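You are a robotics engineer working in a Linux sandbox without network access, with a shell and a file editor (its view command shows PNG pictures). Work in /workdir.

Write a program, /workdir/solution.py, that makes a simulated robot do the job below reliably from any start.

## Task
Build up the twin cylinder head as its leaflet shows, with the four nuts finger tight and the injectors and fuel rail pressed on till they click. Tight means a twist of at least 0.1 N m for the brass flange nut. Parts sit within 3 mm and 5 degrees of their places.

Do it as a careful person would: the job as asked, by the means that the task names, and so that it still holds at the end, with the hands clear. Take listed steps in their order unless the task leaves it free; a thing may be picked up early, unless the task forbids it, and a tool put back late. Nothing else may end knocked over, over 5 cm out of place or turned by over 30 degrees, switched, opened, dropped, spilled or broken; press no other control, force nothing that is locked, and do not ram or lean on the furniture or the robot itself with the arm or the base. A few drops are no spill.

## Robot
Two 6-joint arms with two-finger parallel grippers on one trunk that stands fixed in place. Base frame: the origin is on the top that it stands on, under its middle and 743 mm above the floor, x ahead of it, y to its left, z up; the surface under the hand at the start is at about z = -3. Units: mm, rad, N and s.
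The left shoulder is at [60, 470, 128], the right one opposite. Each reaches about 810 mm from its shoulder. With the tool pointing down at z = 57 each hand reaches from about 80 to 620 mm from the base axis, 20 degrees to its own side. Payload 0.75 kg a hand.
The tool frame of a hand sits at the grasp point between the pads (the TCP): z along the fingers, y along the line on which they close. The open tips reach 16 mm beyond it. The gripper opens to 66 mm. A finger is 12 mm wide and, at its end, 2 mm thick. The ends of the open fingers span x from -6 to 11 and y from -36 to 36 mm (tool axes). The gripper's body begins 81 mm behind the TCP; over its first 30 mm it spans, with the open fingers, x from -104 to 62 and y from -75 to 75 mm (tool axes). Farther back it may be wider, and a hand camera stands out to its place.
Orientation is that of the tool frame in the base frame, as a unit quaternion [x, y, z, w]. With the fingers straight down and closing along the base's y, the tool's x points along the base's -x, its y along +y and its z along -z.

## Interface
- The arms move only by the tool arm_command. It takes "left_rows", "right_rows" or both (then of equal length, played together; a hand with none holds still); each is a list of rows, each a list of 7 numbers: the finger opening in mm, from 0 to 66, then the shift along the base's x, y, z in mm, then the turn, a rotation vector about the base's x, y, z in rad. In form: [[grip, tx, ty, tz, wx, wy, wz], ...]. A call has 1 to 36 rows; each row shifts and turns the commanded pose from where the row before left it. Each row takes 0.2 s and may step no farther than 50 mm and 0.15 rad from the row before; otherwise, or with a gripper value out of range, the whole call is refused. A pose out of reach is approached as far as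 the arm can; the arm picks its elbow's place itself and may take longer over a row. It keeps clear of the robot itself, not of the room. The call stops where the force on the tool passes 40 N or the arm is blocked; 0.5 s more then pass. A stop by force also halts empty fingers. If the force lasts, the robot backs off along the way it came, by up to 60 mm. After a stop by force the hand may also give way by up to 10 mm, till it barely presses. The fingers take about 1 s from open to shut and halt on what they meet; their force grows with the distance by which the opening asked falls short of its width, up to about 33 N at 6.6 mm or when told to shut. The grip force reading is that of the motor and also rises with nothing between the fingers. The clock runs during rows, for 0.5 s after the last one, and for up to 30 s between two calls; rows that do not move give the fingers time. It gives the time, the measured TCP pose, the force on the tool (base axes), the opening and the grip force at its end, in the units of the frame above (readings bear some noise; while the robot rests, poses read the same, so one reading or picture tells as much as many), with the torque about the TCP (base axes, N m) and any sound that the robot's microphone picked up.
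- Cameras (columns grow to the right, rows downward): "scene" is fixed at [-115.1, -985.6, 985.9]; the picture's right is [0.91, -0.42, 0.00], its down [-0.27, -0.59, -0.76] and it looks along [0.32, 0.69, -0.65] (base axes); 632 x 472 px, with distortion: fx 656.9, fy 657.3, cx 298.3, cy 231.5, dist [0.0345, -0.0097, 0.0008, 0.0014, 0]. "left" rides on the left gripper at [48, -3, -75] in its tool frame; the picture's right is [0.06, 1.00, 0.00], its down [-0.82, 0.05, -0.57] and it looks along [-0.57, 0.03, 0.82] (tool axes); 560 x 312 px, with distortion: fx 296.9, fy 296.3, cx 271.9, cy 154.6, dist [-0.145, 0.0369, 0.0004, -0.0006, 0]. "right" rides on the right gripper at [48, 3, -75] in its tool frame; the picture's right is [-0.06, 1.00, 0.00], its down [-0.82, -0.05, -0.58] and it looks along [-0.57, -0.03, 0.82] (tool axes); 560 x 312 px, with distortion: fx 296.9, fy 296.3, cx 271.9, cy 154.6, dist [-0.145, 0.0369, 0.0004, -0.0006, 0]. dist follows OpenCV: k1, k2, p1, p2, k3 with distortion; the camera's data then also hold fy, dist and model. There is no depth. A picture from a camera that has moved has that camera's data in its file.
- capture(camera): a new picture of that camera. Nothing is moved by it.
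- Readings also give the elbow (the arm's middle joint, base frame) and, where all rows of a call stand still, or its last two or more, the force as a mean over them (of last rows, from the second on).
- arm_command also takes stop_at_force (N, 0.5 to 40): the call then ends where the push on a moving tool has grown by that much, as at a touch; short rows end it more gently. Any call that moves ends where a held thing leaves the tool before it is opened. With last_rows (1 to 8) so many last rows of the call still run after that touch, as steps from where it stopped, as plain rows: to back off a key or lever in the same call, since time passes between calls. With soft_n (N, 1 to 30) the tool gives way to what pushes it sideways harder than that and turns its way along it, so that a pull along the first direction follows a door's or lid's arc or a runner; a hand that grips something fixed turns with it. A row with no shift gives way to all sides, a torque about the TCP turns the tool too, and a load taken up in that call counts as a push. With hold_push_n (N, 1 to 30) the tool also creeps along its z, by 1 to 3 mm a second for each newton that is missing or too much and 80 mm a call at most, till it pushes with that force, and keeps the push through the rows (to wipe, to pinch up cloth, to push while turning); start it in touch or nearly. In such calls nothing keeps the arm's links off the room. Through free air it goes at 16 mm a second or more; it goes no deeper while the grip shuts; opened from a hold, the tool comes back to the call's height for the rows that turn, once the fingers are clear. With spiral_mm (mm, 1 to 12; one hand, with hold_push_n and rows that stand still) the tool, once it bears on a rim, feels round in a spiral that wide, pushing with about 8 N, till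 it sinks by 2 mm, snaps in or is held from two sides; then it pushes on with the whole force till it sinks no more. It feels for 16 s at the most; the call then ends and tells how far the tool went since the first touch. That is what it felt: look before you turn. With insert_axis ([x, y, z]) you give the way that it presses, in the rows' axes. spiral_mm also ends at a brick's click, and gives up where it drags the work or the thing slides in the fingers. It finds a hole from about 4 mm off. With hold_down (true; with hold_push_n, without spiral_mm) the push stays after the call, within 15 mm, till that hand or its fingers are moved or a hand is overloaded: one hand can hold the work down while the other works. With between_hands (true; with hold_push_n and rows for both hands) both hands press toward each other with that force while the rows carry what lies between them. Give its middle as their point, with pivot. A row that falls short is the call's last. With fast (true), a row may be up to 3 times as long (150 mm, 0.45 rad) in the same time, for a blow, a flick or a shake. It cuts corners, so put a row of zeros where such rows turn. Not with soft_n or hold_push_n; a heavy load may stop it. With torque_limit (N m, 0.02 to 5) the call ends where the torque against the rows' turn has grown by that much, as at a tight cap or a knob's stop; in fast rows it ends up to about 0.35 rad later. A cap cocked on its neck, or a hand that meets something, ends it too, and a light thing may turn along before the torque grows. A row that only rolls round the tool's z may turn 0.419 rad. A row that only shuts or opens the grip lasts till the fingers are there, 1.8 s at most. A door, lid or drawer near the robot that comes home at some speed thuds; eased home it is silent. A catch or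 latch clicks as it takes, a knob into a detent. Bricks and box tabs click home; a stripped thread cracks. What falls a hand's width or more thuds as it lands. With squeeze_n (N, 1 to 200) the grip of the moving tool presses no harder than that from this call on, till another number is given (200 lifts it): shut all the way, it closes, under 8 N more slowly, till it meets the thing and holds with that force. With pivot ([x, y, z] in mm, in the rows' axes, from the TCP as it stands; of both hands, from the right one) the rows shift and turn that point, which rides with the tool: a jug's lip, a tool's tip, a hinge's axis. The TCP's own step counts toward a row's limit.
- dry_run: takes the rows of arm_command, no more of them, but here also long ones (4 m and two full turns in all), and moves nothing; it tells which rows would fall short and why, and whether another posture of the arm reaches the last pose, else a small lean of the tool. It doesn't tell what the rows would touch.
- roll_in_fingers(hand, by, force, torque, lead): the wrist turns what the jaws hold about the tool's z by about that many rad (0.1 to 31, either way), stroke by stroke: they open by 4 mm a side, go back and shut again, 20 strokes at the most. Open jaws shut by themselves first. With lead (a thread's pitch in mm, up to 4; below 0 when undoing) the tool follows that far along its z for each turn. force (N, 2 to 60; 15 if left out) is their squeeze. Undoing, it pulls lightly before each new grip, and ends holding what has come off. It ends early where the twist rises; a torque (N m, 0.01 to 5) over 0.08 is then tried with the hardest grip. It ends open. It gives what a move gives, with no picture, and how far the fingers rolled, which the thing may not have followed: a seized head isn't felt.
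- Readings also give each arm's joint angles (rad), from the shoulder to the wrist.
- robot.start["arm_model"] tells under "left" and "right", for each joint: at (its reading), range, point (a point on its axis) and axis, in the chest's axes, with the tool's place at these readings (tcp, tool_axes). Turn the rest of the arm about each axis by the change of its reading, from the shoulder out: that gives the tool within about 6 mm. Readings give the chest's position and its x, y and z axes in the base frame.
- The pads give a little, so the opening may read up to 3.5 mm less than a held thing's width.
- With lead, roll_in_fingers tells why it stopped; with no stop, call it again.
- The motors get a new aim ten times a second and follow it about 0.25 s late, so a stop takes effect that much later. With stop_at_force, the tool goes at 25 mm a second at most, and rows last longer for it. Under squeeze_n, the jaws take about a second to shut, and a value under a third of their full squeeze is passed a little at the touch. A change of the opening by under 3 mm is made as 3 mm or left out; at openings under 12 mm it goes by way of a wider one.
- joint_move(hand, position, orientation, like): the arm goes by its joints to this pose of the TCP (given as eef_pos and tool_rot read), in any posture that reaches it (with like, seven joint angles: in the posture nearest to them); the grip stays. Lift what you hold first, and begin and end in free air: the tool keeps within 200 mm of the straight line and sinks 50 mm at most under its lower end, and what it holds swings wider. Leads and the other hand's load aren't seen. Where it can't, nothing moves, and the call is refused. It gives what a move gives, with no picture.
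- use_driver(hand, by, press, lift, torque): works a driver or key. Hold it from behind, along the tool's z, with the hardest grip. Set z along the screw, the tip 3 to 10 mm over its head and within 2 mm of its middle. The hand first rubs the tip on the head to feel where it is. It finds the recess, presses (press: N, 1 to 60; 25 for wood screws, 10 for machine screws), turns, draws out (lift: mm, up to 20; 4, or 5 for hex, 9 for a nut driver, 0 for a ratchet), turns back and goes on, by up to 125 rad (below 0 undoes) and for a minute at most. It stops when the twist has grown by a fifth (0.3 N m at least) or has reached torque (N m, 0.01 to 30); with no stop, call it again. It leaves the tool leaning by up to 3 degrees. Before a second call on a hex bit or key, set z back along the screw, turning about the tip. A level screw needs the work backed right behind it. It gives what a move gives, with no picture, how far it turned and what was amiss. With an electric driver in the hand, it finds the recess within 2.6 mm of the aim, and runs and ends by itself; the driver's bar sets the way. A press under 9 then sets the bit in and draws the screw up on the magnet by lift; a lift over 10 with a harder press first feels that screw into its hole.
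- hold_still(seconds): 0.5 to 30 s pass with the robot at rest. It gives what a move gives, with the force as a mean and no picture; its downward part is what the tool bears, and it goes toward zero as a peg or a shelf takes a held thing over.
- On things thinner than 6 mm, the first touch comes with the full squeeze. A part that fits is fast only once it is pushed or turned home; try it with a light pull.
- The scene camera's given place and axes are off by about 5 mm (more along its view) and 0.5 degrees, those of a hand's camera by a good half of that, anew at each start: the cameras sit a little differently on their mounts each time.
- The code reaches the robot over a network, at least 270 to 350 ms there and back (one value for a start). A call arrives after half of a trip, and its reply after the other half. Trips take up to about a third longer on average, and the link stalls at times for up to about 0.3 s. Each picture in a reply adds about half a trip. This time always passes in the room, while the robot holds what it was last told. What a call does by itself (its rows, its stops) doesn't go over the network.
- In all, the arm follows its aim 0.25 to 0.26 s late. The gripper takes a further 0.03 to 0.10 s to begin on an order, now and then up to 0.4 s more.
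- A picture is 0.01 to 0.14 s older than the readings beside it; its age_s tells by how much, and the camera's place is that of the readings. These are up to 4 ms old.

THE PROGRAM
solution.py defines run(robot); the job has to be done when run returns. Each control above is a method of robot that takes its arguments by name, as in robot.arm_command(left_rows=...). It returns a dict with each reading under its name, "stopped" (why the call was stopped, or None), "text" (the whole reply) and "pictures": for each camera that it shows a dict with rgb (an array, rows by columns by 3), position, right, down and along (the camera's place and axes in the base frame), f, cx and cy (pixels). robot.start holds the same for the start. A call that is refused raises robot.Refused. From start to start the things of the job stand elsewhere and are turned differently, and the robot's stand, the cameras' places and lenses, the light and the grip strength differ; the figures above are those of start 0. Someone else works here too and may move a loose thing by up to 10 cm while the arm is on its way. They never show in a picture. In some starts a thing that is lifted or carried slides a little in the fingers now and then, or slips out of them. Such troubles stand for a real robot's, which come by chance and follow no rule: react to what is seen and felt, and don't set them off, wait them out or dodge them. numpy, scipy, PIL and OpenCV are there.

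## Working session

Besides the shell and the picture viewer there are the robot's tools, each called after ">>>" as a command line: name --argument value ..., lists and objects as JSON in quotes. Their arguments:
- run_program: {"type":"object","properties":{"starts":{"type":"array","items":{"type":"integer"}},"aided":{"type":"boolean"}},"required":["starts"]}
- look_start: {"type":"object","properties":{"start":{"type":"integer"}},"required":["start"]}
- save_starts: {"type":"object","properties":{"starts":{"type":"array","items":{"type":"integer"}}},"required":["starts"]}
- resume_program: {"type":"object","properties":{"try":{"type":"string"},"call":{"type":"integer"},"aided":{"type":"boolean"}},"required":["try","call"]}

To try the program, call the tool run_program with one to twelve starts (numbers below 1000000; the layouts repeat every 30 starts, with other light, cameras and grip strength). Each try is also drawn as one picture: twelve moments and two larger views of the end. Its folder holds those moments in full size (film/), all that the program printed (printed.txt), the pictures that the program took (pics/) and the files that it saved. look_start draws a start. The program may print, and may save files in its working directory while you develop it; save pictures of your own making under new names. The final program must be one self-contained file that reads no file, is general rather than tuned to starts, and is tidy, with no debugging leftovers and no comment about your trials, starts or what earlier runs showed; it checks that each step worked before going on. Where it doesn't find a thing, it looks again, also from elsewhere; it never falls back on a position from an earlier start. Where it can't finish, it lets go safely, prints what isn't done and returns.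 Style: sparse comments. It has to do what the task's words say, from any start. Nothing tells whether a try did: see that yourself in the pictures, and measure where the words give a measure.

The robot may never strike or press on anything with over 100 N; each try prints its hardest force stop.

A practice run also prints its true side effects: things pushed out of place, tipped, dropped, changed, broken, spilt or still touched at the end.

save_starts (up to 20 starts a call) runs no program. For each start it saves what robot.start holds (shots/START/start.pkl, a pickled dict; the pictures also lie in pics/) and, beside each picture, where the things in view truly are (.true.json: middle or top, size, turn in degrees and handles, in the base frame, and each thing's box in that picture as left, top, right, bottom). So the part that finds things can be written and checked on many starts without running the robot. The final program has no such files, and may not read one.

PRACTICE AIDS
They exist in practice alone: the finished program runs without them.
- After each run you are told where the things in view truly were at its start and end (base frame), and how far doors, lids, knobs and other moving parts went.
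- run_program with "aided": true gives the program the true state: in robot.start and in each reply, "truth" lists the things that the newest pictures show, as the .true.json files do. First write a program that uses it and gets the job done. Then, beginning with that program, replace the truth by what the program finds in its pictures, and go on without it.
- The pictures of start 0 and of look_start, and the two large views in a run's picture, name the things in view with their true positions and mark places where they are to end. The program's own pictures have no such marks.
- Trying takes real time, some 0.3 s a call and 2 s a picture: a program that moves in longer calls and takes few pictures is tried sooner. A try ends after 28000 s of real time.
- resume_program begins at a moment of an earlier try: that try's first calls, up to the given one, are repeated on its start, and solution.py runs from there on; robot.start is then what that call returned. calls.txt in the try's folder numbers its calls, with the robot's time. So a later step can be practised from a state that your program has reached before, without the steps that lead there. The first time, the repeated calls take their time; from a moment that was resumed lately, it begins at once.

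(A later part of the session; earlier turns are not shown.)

```bash
cd /workdir && ls && wc -l src/*.py dev/*.py && cat src/h_job.py
```

```text
cache
dev
pics
runs
shots
solution.py
src
start0
v
   197 src/a_geom.py
   339 src/b_pic.py
   152 src/c_arm.py
   181 src/d_shape.py
   171 src/e_parts.py
   105 src/f_find.py
   161 src/g_room.py
   434 src/h_job.py
   114 dev/base.py
     7 dev/build.py
     5 dev/cache.py
    54 dev/cal1.py
    43 dev/cal2.py
     8 dev/crop.py
    62 dev/e1.py
    13 dev/e2.py
    57 dev/e3.py
   111 dev/e4.py
    35 dev/fitshape.py
    35 dev/fric.py
    43 dev/full.py
     7 dev/heads.py
    48 dev/ikfit.py
    12 dev/lag.py
    15 dev/mont.py
    50 dev/off.py
    42 dev/setup1.py
     9 dev/sh.py
    47 dev/shapes.py
     6 dev/show.py
  1740 dev/sol.py
    31 dev/sv.py
    15 dev/tfind.py
    28 dev/tplan.py
    10 dev/truth.py
    10 dev/vfind.py
    22 dev/why.py
    26 dev/wrap.py
    47 dev/xp.py
  4492 total
# ---------------------------------------------------------------- the job

# Heading, reach and lean of the looks over the bench; roll, lean and sway of the looks at the head.
LOOKOUTS = [(1.2, 560, .55), (0.8, 570, .6), (0.35, 570, .6), (-0.1, 560, .55), (-0.3, 400, .55), (0.25, 400, .55),
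            (0.8, 400, .55), (1.33, 400, .55), (1.45, 290, .4), (0.65, 290, .4), (-0.15, 290, .4)]
HEAD_VIEWS = [(2.5, .6, 0), (1.4, .3, -.3), (1.4, .7, .3), (0, .5, 0), (0, -.1, .3), (0, .1, -.3), (-1.4, .2, .2),
              (-1.4, .7, -.2)]
NUDGES = np.vstack([np.zeros((2, 3)), ring(1.3, 4)])
NEAR = 22.0
STROKE, PITCH, FINGER_TIGHT = 5 * np.pi / 3, 1.25, 0.2
CLICK_FORCES = (10, 17, 24, 30)


class Job:
    def __init__(self, robot):
        self.robot = robot
        self.arms = [Arm(robot, hand) for hand in SIDE]
        self.arm = self.arms[1]  # the one at work; the other is parked
        self.head = Head()
        self.kinds, self.parts, self.phantoms = [], [], []
        self.survey = self.room = None
        self.held = None  # pose of the part in hand, in the tool's frame

    # -------- getting about

    def park(self):
        self.travel(self.arm.posture(self.arm.around(0.2, 280, 330), 0, 0.2), OPEN)

    def use(self, arm):
        if arm is not self.arm:
            self.park()
            self.arm = arm

    def travel(self, goal, grip=None, part=None):
        """Swing to a pose by the shortest way that keeps clear of things."""
        arm, kin = self.arm, self.arm.kin
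        q = kin.solve(goal)
        path = arm.swing([q])
        if self.room:
            load = finger_points(max(arm.gap, grip or 0))[::5]
            if part:
                load = np.vstack([load, apply(self.held, part.kind.shape.corners[::7])])
            ways = [arm.swing([kin.raised(arm.q, height, reach), kin.raised(q, height, reach), q], 0.7 if part else 1)
                    for height, reach in itertools.product((0, 130, 180, 230, 300), (600, 420))]
            poses = [np.array([kin.read_pose(q + kin.error[kin.joint_rows]) for q in way]) for way in ways]
            path = ways[np.argmin([len(way) + self.room.way_cost(way[1:-2], load) for way in poses])]
        arm.follow(path, grip)

    # -------- finding things

    def view_head(self):
        arm, pictures = self.arm, []
        for roll, lean, sway in HEAD_VIEWS:
            for extra in np.arange(0, 0.8, 0.1):
                posture = arm.posture(self.head.at(-10)[:3, 3], roll, lean + extra, sway)
                views = [arm.view(posture, distance, 0.42) for distance in range(170, 400, 10)]
                view = next((view for view in views if view[2, 3] > 190), None)
                if view is not None and arm.kin.strain(view) < np.inf and abs(arm.kin.solve(view)[5] - roll) < 1.5:
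                    self.travel(view)
                    pictures.append(arm.look())
                    if self.head.observe(pictures[-1], search=True):
                        self.head.adjust()
                    break
        return pictures

    def explore(self):
        """Look over the bench with both hands, calibrate the arms on the head and find the parts."""
        head, seen = self.head, []
        for arm, lookouts in zip(self.arms, (LOOKOUTS, LOOKOUTS[::-1])):
            self.use(arm)
            pictures = [Picture(self.robot.start["pictures"][arm.hand], arm.kin)]
            for heading, reach, lean in lookouts:
                self.travel(arm.posture(arm.around(heading, reach, 330), 2.85, lean))
                pictures.append(arm.look())
            spots = grid(np.arange(100, 520, 15), np.arange(-500, 320, 15), [0])
            arm.kin.mat = np.median(np.vstack([sample(p.smooth, p.project(spots))[p.sees(spots)] for p in pictures]), 0)
            head.tips[arm.kin] = pictures[0], finger_tips(pictures)
            for heading, reach, roll in itertools.product((0.9, 1.2), (520, 430), (2.0, 0.0)):
                if any([head.observe(picture, search=True) for picture in pictures]):
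                    break
                self.travel(arm.posture(arm.around(heading, reach, 290), roll, 0.45))
                pictures.append(arm.look())
            if head.state is None:
                raise Setback("the cylinder head wasn't found")
            head.adjust(4)
            self.travel(arm.posture(arm.around(1.0, 400, 330), 2.85, 0.3))
            pictures += self.view_head()
            self.travel(arm.posture(arm.around(1.0, 400, 330), -1, 0.3))
            seen += pictures
            head.recheck(seen)
        self.survey = Survey(head, seen)
        self.kinds = [kind(head.size) for kind in (Tappet, Camshaft, Cap, Nut, Injector, Rail)]
        for kind in self.kinds:
            self.adopt(kind, self.survey.find(kind, kind.rests[:kind.usual_rests]), kind.enough)
        self.room = Room(self.survey, self.parts, [arm.kin.shoulder for arm in self.arms])

    def missing(self, kind):
        return len(kind.seats) - sum(part.kind is kind for part in self.parts)

    def adopt(self, kind, found, enough):
        """Take the best finds that aren't known parts for the missing ones."""
        def belief(find):
            middle = apply(find[1], kind.shape.middle)
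            return find[0] * 0.75 ** sum(norm(middle - phantom) < 12 for phantom in self.phantoms)

        for find in sorted(found, key=belief, reverse=True):
            new = Part(kind, find[1])
            if self.missing(kind) and belief(find) > enough and all(norm(new.middle - p.middle) > 15 for p in self.parts):
                self.parts.append(new)

    def seek(self, kind, near):
        """Look for missing parts from where the spot is best seen, then from everywhere else."""
        spots = np.r_[near[:2], self.head.bench] + np.vstack([ring(radius, 8) for radius in (20, 60, 100)])
        lookouts, wanted = [p for p in self.survey.pictures if p.tool[2, 3] > 250], np.ones(len(spots))
        pictures = []
        for count, enough in (3, kind.enough), (5, kind.enough), (len(lookouts) - 8, 0.5 * kind.enough):
            batch = []
            for _ in range(count):
                batch.append(max(lookouts, key=lambda p: wanted @ p.sees(spots)))
                lookouts.remove(batch[-1])
                wanted *= 1 - 0.6 * batch[-1].sees(spots)
            for arm in sorted(self.arms, key=lambda arm: arm is not self.arm):
                for lookout in (p for p in self.survey.pictures if p in batch and p.kin is arm.kin):
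                    self.use(arm)
                    self.travel(lookout.tool, OPEN)
                    pictures.append(arm.look())
            self.adopt(kind, Survey(self.head, pictures).find(kind, kind.rests), enough)
            if not self.missing(kind):
                return

    def spot(self, part, reach):
        """Measure a lying part from where the hand is."""
        kind, middle = part.kind, shift(*part.middle)
        round_ = kind.symmetry > 6 and abs(part.pose[2, 2]) > 0.9
        yaws = [0] if round_ else np.array(both(0, 3, 6) if reach > 8 else both(0, 1.5)) / kind.shape.radius
        poses = [middle @ turn(2, yaw) @ inv(middle) @ part.pose for yaw in yaws]
        score, pose = locate(kind, self.arm.look(), poses, reach)
        if score < kind.enough:
            self.phantoms.append(part.middle)
            self.parts.remove(part)
            raise Setback("it wasn't where it had been seen")
        part.pose = pose

    # -------- picking up and putting down

    def feel(self, part, slides=True):
        """Measure how the part sits in the fingers."""
        picture, kind = self.arm.look(), part.kind
        tool, tip = picture.tool, shift(TIP_X, 0, TIP_Z - 5)
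        pose = refine(kind.shape, [picture], tool @ self.held, (1, 0.5, 0.6, 0.03, 0.02, 0.02), tool[:3, :3])
        score = likeness(kind.shape, picture, pose)
        if slides:
            tilts = np.array(both(0, 2, 4, 7)) / max(kind.shape.radius, 20)
            other = locate(kind, picture, [tool @ tip @ turn(1, tilt) @ inv(tip) @ self.held for tilt in tilts], 10,
                           (3, 0.5, 3, 0.03, 0.08, 0.02), tool[:3, :3], (0, 2))
            if other[0] > 1.15 * score:
                score, pose = other
        self.held, part.pose = inv(tool) @ pose, pose
        if self.arm.gap < 6:
            raise Setback("it slipped out of the fingers")

    def pick(self, part, move):
        """Take the part up; False if it lies so much otherwise than thought that the move needs planning again."""
        arm, width = self.arm, move.grip.width
        planned = move.source @ move.grip.pose
        hand = inv(part.pose) @ planned
        self.travel(planned @ shift(z=-HOVER), width + 30)
        self.spot(part, 16)
        change = between(planned, part.pose @ hand)
        if norm(change[:3]) > 5 or norm(change[3:]) > 0.15:
            return False
        arm.glide(part.pose @ hand @ shift(z=-NEAR), grip=width + 2 * PLAY)
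        self.spot(part, 4)
        tool = part.pose @ hand
        arm.settle(tool @ shift(z=-NEAR), 1.5, 3)
        arm.glide(tool @ shift(z=-1.5), 8, free=False)
        if norm(between(arm.pose, tool)[:3]) > 6:
            raise Setback("the fingers didn't get round it")
        arm.settle(tool, 0.8)
        arm.set_grip(0)
        if not -4 < arm.gap - width < 2.5:
            arm.set_grip(width + 2 * PLAY)
            raise Setback("the fingers didn't close on it squarely")
        # The fingers bring it into line between them; along them it stays as it lay.
        self.held = inv(move.grip.pose)
        self.held[:3, 3] += (inv(arm.pose) @ tool)[:3, 3] * [1, 0, 1]
        self.feel(part, slides=False)
        arm.glide(shift(z=30) @ arm.pose, 8)
        return True

    def bring(self, part, move, target, rise):
        """Carry the part to over a target and see that it still sits well in the fingers."""
        self.travel(shift(z=rise + 25) @ target @ inv(self.held), part=part)
        self.feel(part)
        slide = between(np.eye(4), self.held @ move.grip.pose)
        if norm(slide[:3]) > 12 or norm(slide[3:]) > 0.4:
            raise Setback("it slid too far in the fingers")

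    def lower(self, part, target, rise):
        """Bring the part down to a target that it starts to enter at rise; where it catches, try beside."""
        arm = self.arm
        for nudge in NUDGES:
            goal = shift(*nudge) @ target @ inv(self.held)
            arm.glide(shift(z=rise + 5) @ goal, 10)
            arm.settle(shift(z=rise + 4) @ goal, 0.5, 2)
            for height in sorted({max(rise - 7, 0), 0}, reverse=True):
                arm.glide(shift(z=height) @ goal, 3, free=False)
                self.feel(part)
                if part.middle[2] - apply(target, part.kind.shape.middle)[2] > height + 4:
                    break
            else:
                return
            arm.glide(shift(z=rise + 6) @ goal, 6, free=False)
            self.feel(part)
        raise Setback("it wouldn't go into its place")

    def let_go(self):
        arm = self.arm
        self.held = None
        arm.set_grip(arm.gap + 2 * RELEASE_PLAY + 1.5)
        arm.glide(arm.pose @ shift(z=-NEAR), 8)
        arm.glide(arm.pose @ shift(z=NEAR - HOVER), grip=arm.grip + 16)

    def put_down(self, part, target):
        self.arm.glide(shift(z=4) @ target @ inv(self.held), 10)
        self.arm.glide(target @ inv(self.held), 2, free=False)
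        part.pose = target
        self.let_go()

    # -------- making things fast

    def press_till_click(self):
        arm, before = self.arm, self.arm.clicks
        for force in CLICK_FORCES:
            arm.press(-force * EZ)
            if arm.clicks > before:
                break
        arm.relax()
        return arm.clicks > before

    def touch(self, place):
        """Set the shut fingertips on a place, in line with its x."""
        tools = np.array([place @ turn(2, yaw) @ DOWN @ shift(-TIP_X, 0, -TIP_Z) for yaw in (0, np.pi)])
        costs = np.array([arm.kin.strain(tools) + (arm is not self.arm) for arm in self.arms])
        a, t = np.unravel_index(costs.argmin(), costs.shape)
        self.use(self.arms[a])
        self.travel(shift(z=30) @ tools[t], 0)
        self.arm.glide(shift(z=7) @ tools[t])
        self.arm.settle(shift(z=6) @ tools[t], 1, 2)
        self.arm.glide(shift(z=-3) @ tools[t], 3, free=False)

    def back_off(self):
        self.arm.glide(self.arm.pose @ shift(z=-NEAR), 8, free=False)
        self.arm.glide(self.arm.pose @ shift(z=NEAR - HOVER), grip=45)

    def over_stud(self, seat, arm):
        """Poses of a nut on the tip of its stud with the wrist wound back, upright or leaned a little for reach."""
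        point = seat[:3, 3] + self.head.size * Nut.entry * EZ
        return [arm.posture(point, -arm.kin.side * STROKE / 2, lean) @ DOWN for lean in (0, 0.025, 0.05, 0.075)]

    def start_nut(self, part, top):
        """Set the nut on its stud and turn it till a light pull shows that the thread has taken."""
        arm = self.arm
        for nudge in NUDGES:
            goal = top @ DOWN
            goal[:3, 3] += nudge - goal[:3, :3] @ self.held[:3, 3]
            arm.glide(shift(z=5) @ goal, 10)
            arm.settle(shift(z=4) @ goal, 0.5, 2)
            arm.glide(shift(z=-2) @ goal, 2, free=False)
            stopped = arm.twist(STROKE, 1.0, torque_limit=FINGER_TIGHT)
            low = arm.pose[2, 3]
            for _ in range(2):
                arm.press(5 * EZ)
            if arm.pose[2, 3] < low + 2:
                arm.relax()
                return
            arm.glide(shift(z=8) @ arm.pose)
            arm.twist(arm.kin.side * (arm.kin.solve(goal)[5] - arm.aim[5]))
            self.feel(part)
        raise Setback("the thread didn't take")

    def run_down(self, part, top, grip):
        """Turn a started nut, stroke by stroke, till it is finger tight twice over."""
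        arm, feed = self.arm, PITCH * self.head.size * STROKE / (2 * np.pi)
        self.held, sunk, tight = None, feed, 0
        for _ in range(14):
            arm.set_grip(grip.width + 2 * PLAY)
            arm.twist(-np.pi / 3 * np.floor((arm.kin.side * arm.q[5] + 2.8) * 3 / np.pi))
            tool = arm.pose
            tool[:3, 3] = (top @ grip.pose)[:3, 3] - min(sunk, part.kind.entry) * EZ
            arm.settle(tool, 1.0, 1.0)
            arm.set_grip(0)
            if arm.gap < 6:
                raise Setback("the nut came off its stud")
            if arm.twist(STROKE, feed * (not tight), 0.15 if tight else 0.41, torque_limit=FINGER_TIGHT):
                tight += 1
            else:
                sunk, tight = sunk + feed, 0
            if tight == 2:
                return
        raise Setback("the nut didn't come tight")

    def misfit(self, part, seat):
        """Look at a part that was let go on its seat: its shift and turn from there."""
        kind = part.kind
        twin = min(kind.twins, key=lambda twin: norm(between(seat @ twin, part.pose)[3:]))
        poses = [shift(z=z) @ seat @ twin for z in np.arange(0, kind.entry + 3, 2.0)]
        score, pose = locate(kind, self.arm.look(), poses, 1, (0.6, 0.6, 2, 0.03, 0.03, 0.05))
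        part.pose = pose
        return between(seat @ twin, pose)

    def fit(self, part, move, seat):
        """Bring the part in hand home to its seat."""
        kind, arm = part.kind, self.arm
        clicks = sum(arm.clicks for arm in self.arms)
        if isinstance(kind, Nut):
            tops = self.over_stud(seat, arm)
            top = tops[np.argmin(arm.kin.strain(shift(z=6) @ np.array(tops) @ move.grip.pose) + np.arange(len(tops)))]
            self.bring(part, move, top, 0)
            self.start_nut(part, top)
            self.run_down(part, top, move.grip)
            seat = shift(*seat[:3, 3]) @ turn(2, np.arctan2(arm.pose[1, 0], arm.pose[0, 0]))
        else:
            self.bring(part, move, move.target, kind.entry - kind.release)
            self.lower(part, move.target, kind.entry - kind.release)
        if isinstance(kind, Injector) and sum(arm.clicks for arm in self.arms) == clicks:
            self.press_till_click()
        self.let_go()
        miss = self.misfit(part, seat)
        if isinstance(kind, Rail):
            self.room.update(self.parts)
            for x in both(PORT_Y):
                self.touch(shift(z=miss[2]) @ seat @ shift(x * kind.size, 0, 8 * kind.size) @ turn(2, QUARTER))
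                self.press_till_click()
                self.back_off()
            miss = self.misfit(part, seat)
        if norm(miss[:3]) > 4.5:
            raise Setback("it doesn't sit right")

    # -------- step by step

    def choose(self, kind, seat):
        """The loose part that is best brought to a seat, and its next move."""
        goals, perches = [shift(z=kind.release) @ seat], []
        if isinstance(kind, Nut):
            goals = [top for arm in self.arms for top in self.over_stud(seat, arm)]
        if isinstance(kind, Injector):
            perches = [goals[0] @ turn(2, yaw) for yaw in np.arange(1, 24) * np.pi / 12]
        options = []
        for part in self.parts:
            if part.kind is kind and part.seat is None:
                self.room.update([other for other in self.parts if other is not part])
                move = self.room.plan(self.arms, part, goals, perches)
                at_seat = norm(part.middle - apply(seat, kind.shape.middle)) < 30
                options.append((move.cost + (move.arm is not self.arm) - 1000 * at_seat, len(options), part, move))
        if not options or min(options)[0] == np.inf:
            raise Setback("it is out of reach" if options else "it wasn't found")
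        return min(options)[2:]

    def carry(self, part, move, seat):
        """Make one move with a part; True once it sits on its seat."""
        self.room.update(self.parts)
        self.use(move.arm)
        if not self.pick(part, move):
            return False
        self.room.update([other for other in self.parts if other is not part])
        if move.seats:
            self.fit(part, move, seat)
        elif norm(move.target[:2, 3] - seat[:2, 3]) < 1:
            self.bring(part, move, move.target, part.kind.entry - part.kind.release)
            self.lower(part, move.target, part.kind.entry - part.kind.release)
            part.pose = move.target
            self.let_go()
        else:
            self.bring(part, move, move.target, 0)
            self.put_down(part, move.target)
        return move.seats

    def recover(self, part, move):
        """Put back what is still in hand, and get clear."""
        arm = self.arm
        arm.relax()
        if self.held is not None and arm.gap > 6:
            arm.glide(shift(z=25) @ arm.pose, 8, free=False)
            self.travel(shift(z=30) @ move.source @ move.grip.pose, part=part)
            self.put_down(part, move.source)
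        else:
            self.let_go()

    def install(self, kind, number):
        """Fill one seat, starting over after a setback."""
        seat = self.head.pose @ kind.seats[number]
        near, trouble, setbacks = seat[:3, 3], "it kept moving", 0
        for _ in range(24):
            part = move = None
            try:
                if self.missing(kind):
                    self.seek(kind, near)
                part, move = self.choose(kind, seat)
                if self.carry(part, move, seat):
                    part.seat = number
                    return
            except Setback as setback:
                near, trouble, setbacks = self.arm.pose[:3, 3], setback, setbacks + 1
                if part:
                    part.doubts[move.index] += 3
                    with contextlib.suppress(Setback):
                        self.recover(part, move)
                if setbacks == 4:
                    break
        raise Setback(f"{kind.name}: {trouble}")

    def build(self):
        self.explore()
        for kind in self.kinds:
            # The seats farthest from where the parts lie come first, so that no hand reaches over a fitted one.
            side = sum(part.middle[1] for part in self.parts if part.kind is kind)
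            for number in np.argsort([side * seat[1, 3] for seat in kind.seats]):
                self.install(kind, number)

    def undone(self):
        counts = [(kind, sum(p.kind is kind and p.seat is not None for p in self.parts)) for kind in self.kinds]
        return [f"{len(kind.seats) - done} x {kind.name}" for kind, done in counts if done < len(kind.seats)]


def run(robot):
    job = Job(robot)
    try:
        job.build()
        print("The cylinder head is built up.")
    except (Setback, robot.Refused) as trouble:
        print(f"Stopped ({trouble}). Not fitted: {', '.join(job.undone()) or 'all parts'}.")
    with contextlib.suppress(Setback, robot.Refused):
        job.park()
```

```bash
cd /workdir && cat src/c_arm.py && cat dev/full.py dev/wrap.py
```

```text
# ---------------------------------------------------------------- moving an arm

JOINT_STIFFNESS = np.array([43, 265, 227, 10, 37, 10]) * 1e3  # N mm per rad
JOINT_SAG = np.array([0, 25, 4, 10, 4, 0]) * 1e-3
ENCODER_STEP = 1.53e-3


class Setback(Exception):
    """A step didn't work."""


class Arm:
    def __init__(self, robot, hand):
        self.robot, self.hand = robot, hand
        start = robot.start
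        tool = shift(*start[hand + "_eef_pos"])
        tool[:3, :3] = Rotation.from_quat(start[hand + "_tool_rot"]).as_matrix()
        self.kin = Kinematics(hand, start["chest position"], inv(tool) @ camera_pose(start["pictures"][hand]))
        self.clicks = 0
        self.note(start)
        self.aim = self.q.copy()  # where the joints would rest without friction
        self.grip = OPEN

    def note(self, reply):
        self.q = np.delete(reply[self.hand + "_joint angles"], 2)
        self.gap = reply[self.hand + "_finger_gap"]
        self.clicks += str(reply.get("heard")).count("snap")
        return reply

    @property
    def pose(self):
        return self.kin.true_pose(self.q)

    def friction(self, q):
        """How far each joint trails its aim."""
        return np.array([1.4, 7.5 + 10.5 * self.kin.loads(q)[1], 7, 1.3, 3, 1.3]) * 1e-3

    def command(self, aim):
        return self.kin.read_pose(aim - JOINT_SAG * self.kin.loads(aim))

    def send(self, aims, grip=None, **options):
        """Play these aims of the motors, one a row."""
        self.grip = self.grip if grip is None else float(np.clip(grip, 0, OPEN))
        rows, last = [], self.command(self.aim)
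        for aim in aims:
            pose = self.command(aim)
            step = between(last, pose)
            pieces = int(max(norm(step[:3]) / 49, norm(step[3:]) / 0.148)) + 1
            rows += [[self.grip, *(step / pieces).tolist()]] * pieces
            last = pose
        return self.play(rows, aims[-1], **options)

    def play(self, rows, aim, **options):
        """Run rows that end at this aim; tells why they were stopped, if so."""
        for i in range(0, len(rows), 36):
            stopped = self.note(self.robot.arm_command(**{self.hand + "_rows": rows[i:i + 36]}, **options))["stopped"]
            if stopped:
                self.aim = self.q + JOINT_SAG * self.kin.loads(self.q)
                if "left the tool" in stopped:
                    raise Setback("it slipped out of the fingers")
                return stopped
        self.aim = aim.copy()

    def follow(self, path, grip=None, free=True, **options):
        """Go through these joint readings, leading each joint by its friction."""
        aims, at, way = [], self.q.copy(), np.zeros(6)
        turned = self.q.copy()
        for q in path:
            moves = np.abs(q - at) > 0.6 * ENCODER_STEP
            turned = np.where(moves & (np.sign(q - at) != way), at, turned)
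            way = np.where(moves, np.sign(q - at), way)
            if not aims and len(path) > 1:
                aims.append(np.where(way, at + way * self.friction(at), self.aim))
            at = np.where(moves | (np.sign(q - at) == way), q, at)
            aims.append(np.where(way, at + way * self.friction(q), self.aim))
        stopped = self.send(aims, grip, **options)
        if free and stopped:
            raise Setback("the arm was blocked")
        if free:
            slid = way * (self.q - turned) > 1.5 * ENCODER_STEP
            slid |= way * (self.aim - self.q) > self.friction(self.q)
            surprise = slid * (self.q + way * self.friction(self.q) - self.aim)
            self.aim += surprise * (0.55 if norm(self.kin.jacobian(self.q)[:3] @ surprise) < 2.5 else 0.9)

    def glide(self, goal, stride=15.0, grip=None, free=True):
        """Go to a true pose along a straight line."""
        start = self.pose
        step = between(start, goal)
        count = int(max(norm(step[:3]), 200 * norm(step[3:])) / stride) + 1
        path = [self.kin.solve(moved(start, step * (i + 1) / count)) for i in range(count)]
        if np.abs(np.diff([self.q] + path, axis=0)).max() > 1:
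            raise Setback("the wrist is at its limit")
        self.follow(path + path[-1:], grip, free)

    def swing(self, stops, pace=1.0):
        """Joint readings along even turns of all joints from stop to stop."""
        path = []
        for start, goal in zip([self.q] + stops, stops):
            poses = [self.kin.read_pose(q) for q in np.linspace(start, goal, 5)]
            steps = np.array([between(a, b) for a, b in zip(poses, poses[1:])])
            rows = 4 * max(norm(steps[:, :3]).max() / 44, norm(steps[:, 3:]).max() / 0.14) / pace
            if rows > 0.05:
                count = int(rows) + 1
                path += [start + share / count * (goal - start) for share in np.r_[np.arange(count) + 0.5, count]]
        return path + stops[-1:]

    def settle(self, goal, within=0.6, level=1.0):
        """Creep up to a true pose in free air."""
        q = self.kin.solve(goal)
        for attempt in range(5):
            miss = between(self.pose, goal) / (1 + 0.12 * attempt)
            if norm(miss[:2]) < within and abs(miss[2]) < level and norm(miss[3:]) < 0.015:
                break
            self.follow([q])

    def press(self, force):
        """Bear on what the tool touches with this force."""
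        strain = self.kin.jacobian(self.q)[:3].T @ force / JOINT_STIFFNESS
        goal = self.q + strain + np.clip(strain / 0.002, -1, 1) * self.friction(self.q)
        self.send(list(np.linspace(self.aim, goal, 4)[1:]) + [goal] * 2)

    def relax(self):
        self.send([self.q])

    def twist(self, angle, feed=0.0, stride=0.41, **options):
        """Roll about the tool's axis while sinking by feed; tells why it was stopped, if so."""
        count = int(abs(angle) / stride) + 1
        sink = np.linalg.solve(self.kin.jacobian(self.q), [0, 0, -feed, 0, 0, 0])
        row = [self.grip, 0.0, 0.0, -feed / count, *(self.command(self.aim)[:3, 2] * angle / count).tolist()]
        return self.play([row] * count, self.aim + sink + np.eye(6)[5] * self.kin.side * angle, **options)

    def set_grip(self, grip):
        self.send([self.aim], grip)

    def look(self):
        return Picture(self.robot.capture(camera=self.hand)["pictures"][self.hand], self.kin, self.gap)

    def posture(self, point, roll=0.0, lean=0.0, sway=0.0):
        """Tool pointing down at a point, leaned away from the shoulder and sideways, and rolled."""
        way = point[:2] - self.kin.shoulder[:2]
        return (shift(*point) @ turn(2, np.arctan2(way[1], way[0])) @ turn(1, -lean) @ turn(0, sway) @ DOWN
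                @ turn(2, self.kin.side * roll))

    def around(self, heading, reach, z):
        """A point by its place round the shoulder; headings count toward the other arm."""
        return np.r_[self.kin.shoulder[:2] + reach * np.array([np.cos(heading), self.kin.side * np.sin(heading)]), z]

    def view(self, posture, distance, slant=0.36):
        """Draw a posture back till its point lies in the clear part of the hand's picture."""
        return posture @ shift(*-(self.kin.mount[:3, 3] + distance * np.array([-np.sin(slant), 0, np.cos(slant)])))


JOB=[None]; RB=[None]; SC=[0]
def f1(v): return '['+' '.join(f'{x:.1f}' for x in v)+']'
def pose6(T): d=between(np.eye(4),T); return f1(d[:3])+f1(np.degrees(d[3:]))
def tru(part,frame=None):
    tr=[t for t in RB[0].truth or [] if t['name'].endswith(part.kind.name)]
    if not tr: return ''
    t=min(tr,key=lambda t:norm(t['centre']-part.middle)); return f"truth-mine {f1(t['centre']-part.middle)} tilt {t['tilt']} yaw {t['yaw']}"
def hook(cls,name,after=None,before=None):
    f=getattr(cls,name)
    def g(s,*a,**k):
        if before: before(s,*a,**k)
        try: r=f(s,*a,**k)
        except Setback as e:
            if not hasattr(e,'told'): e.told=1; D('SETBACK in',name,':',e)
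            raise
        if after: after(s,r,*a,**k)
        return r
    setattr(cls,name,g)
_locate=locate
def locate(*a,**k):
    r=_locate(*a,**k); SC[0]=r[0]; return r
_look=Arm.look
def look(s):
    p=_look(s); s.last=p; TAG('',camera=p.camera,tool=p.tool,gap=p.gap,mat=s.kin.mat,size=JOB[0].head.size if JOB[0].head.state is not None else 1); return p
Arm.look=look
def shown(j,part,tag): TAG(tag,kind=type(part.kind).__name__,pose=part.pose); return f'{likeness(part.kind.shape,j.arm.last,part.pose):.2f}'
def hp(j,T): return f1(apply(inv(j.head.pose),T[:3,3])/j.head.size)
def save(): pickle.dump(LOG,open('log.pkl','wb'))
hook(Job,'__init__',lambda j,r,robot:(JOB.__setitem__(0,j),RB.__setitem__(0,robot)))
hook(Job,'explore',lambda j,r:(D('HEAD',f1(j.head.state*[1,1,1,57.3,100]),'pics',len(j.head.pictures),'missing',[j.missing(k) for k in j.kinds]),TAG('explored',state=j.head.state,err=[a.kin.error for a in j.arms])))
hook(Job,'install',lambda j,r,k,n:D('DONE',k.name,n),lambda j,k,n:D('== install',k.name,n))
hook(Job,'choose',lambda j,r,k,s:D('plan',r[1].arm.hand,f'cost {r[1].cost:.0f} grip {r[1].index[1]}','from',f1(r[0].middle),'SEAT' if r[1].seats else 'stage '+f1(r[1].target[:3,3])))
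hook(Job,'seek',lambda j,r,k,n:D('seek',k.name,f1(n),'missing',j.missing(k),f1(j.parts[-1].middle),f'up {j.parts[-1].pose[2,2]:.1f}'))
hook(Job,'adopt',None,lambda j,k,found,e:j.room and D(' found',[(round(s,2),apply(T,k.shape.middle).round().tolist(),round(T[2,2],1)) for s,T in found[:5]]))
hook(Job,'spot',lambda j,r,p,reach:D(' spot',shown(j,p,'spot'),f1(p.middle-j._m),f'z {apply(p.pose,p.kind.shape.corners)[:,2].min()-j.head.bench:.1f}',tru(p)),lambda j,p,reach:setattr(j,'_m',p.middle))
hook(Job,'pick',None,lambda j,p,m:setattr(j,'_move',m))
hook(Job,'feel',lambda j,r,p,**k:D(' feel',shown(j,p,'feel'),f'alt {SC[0]:.2f} gap {j.arm.gap-j._move.grip.width:.1f}',pose6(j.held@j._move.grip.pose),'at',hp(j,p.pose),tru(p)))
hook(Job,'misfit',lambda j,r,p,s:D(' misfit',shown(j,p,'misfit'),f1(r[:3]@j.head.pose[:3,:3]),f1(np.degrees(r[3:]@j.head.pose[:3,:3])),tru(p)))
hook(Arm,'press',lambda a,r,F:D('  press',f1(F),hp(JOB[0],a.pose),'gap',a.gap))
hook(Arm,'twist',lambda a,r,ang,*x,**k:ang>0 and D('  twist',f'q6 {a.q[5]:.2f}',hp(JOB[0],a.pose),'gap',a.gap,'STOP' if r else '',[t['centre'][2] for t in RB[0].truth or [] if 'nut' in t['name'] and norm(t['centre']-a.pose[:3,3])<25]))
for n in ('lower','bring','start_nut','run_down','fit','recover','travel','let_go','carry'): hook(Job,n)
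_run=run
def run(robot): guarded(_run,robot)
import pickle, time, traceback, sys, os
np.set_printoptions(precision=2,suppress=True,linewidth=200)
_dev=open('dev.txt','w')
LOG=[]; TRUTH={}; T0=time.time(); NOW=[0]
def D(*a):
    print(f'[{len(LOG)-1} t={NOW[0]:.0f} r={time.time()-T0:.0f}]',*[round(float(x),2) if isinstance(x,(float,np.floating)) else x for x in a],file=_dev,flush=True)
def TAG(tag,**k): LOG[-1][3].update(tag=tag,**k)
class Proxy:
    def __init__(s,robot):
        s._r=robot; s.start=robot.start; s.Refused=robot.Refused; s.truth=robot.start.get('truth')
        LOG.append(('start',{},s.pack(robot.start),{}))
    def pack(s,r):
        r=dict(r); r['pictures']={c:{**p,'rgb':cv2.imencode('.png',p['rgb'][...,::-1])[1]} for c,p in r.get('pictures',{}).items()}; return r
    def __getattr__(s,n):
        def f(**k):
            r=getattr(s._r,n)(**k)
            LOG.append((n,k,s.pack(r),{})); NOW[0]=r.get('t',NOW[0]); s.truth=r.get('truth')
            ex={a:b for a,b in r.items() if not a.startswith(('left_','right_','chest','left joints','right joints','stopped in')) and a not in('t','text','truth','pictures','taken','stops so far') and b is not None}
            if ex and 'torque grew' not in str(ex): D('  !',str(ex).replace('; the commanded pose is now the measured one','')[:190])
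            return r
        return f
def guarded(fn,robot):
    try: fn(Proxy(robot))
    except Exception: D(traceback.format_exc()); print(traceback.format_exc()[-400:])
    D('end cpu',time.process_time())
    pickle.dump(LOG,open('log.pkl','wb'))
```

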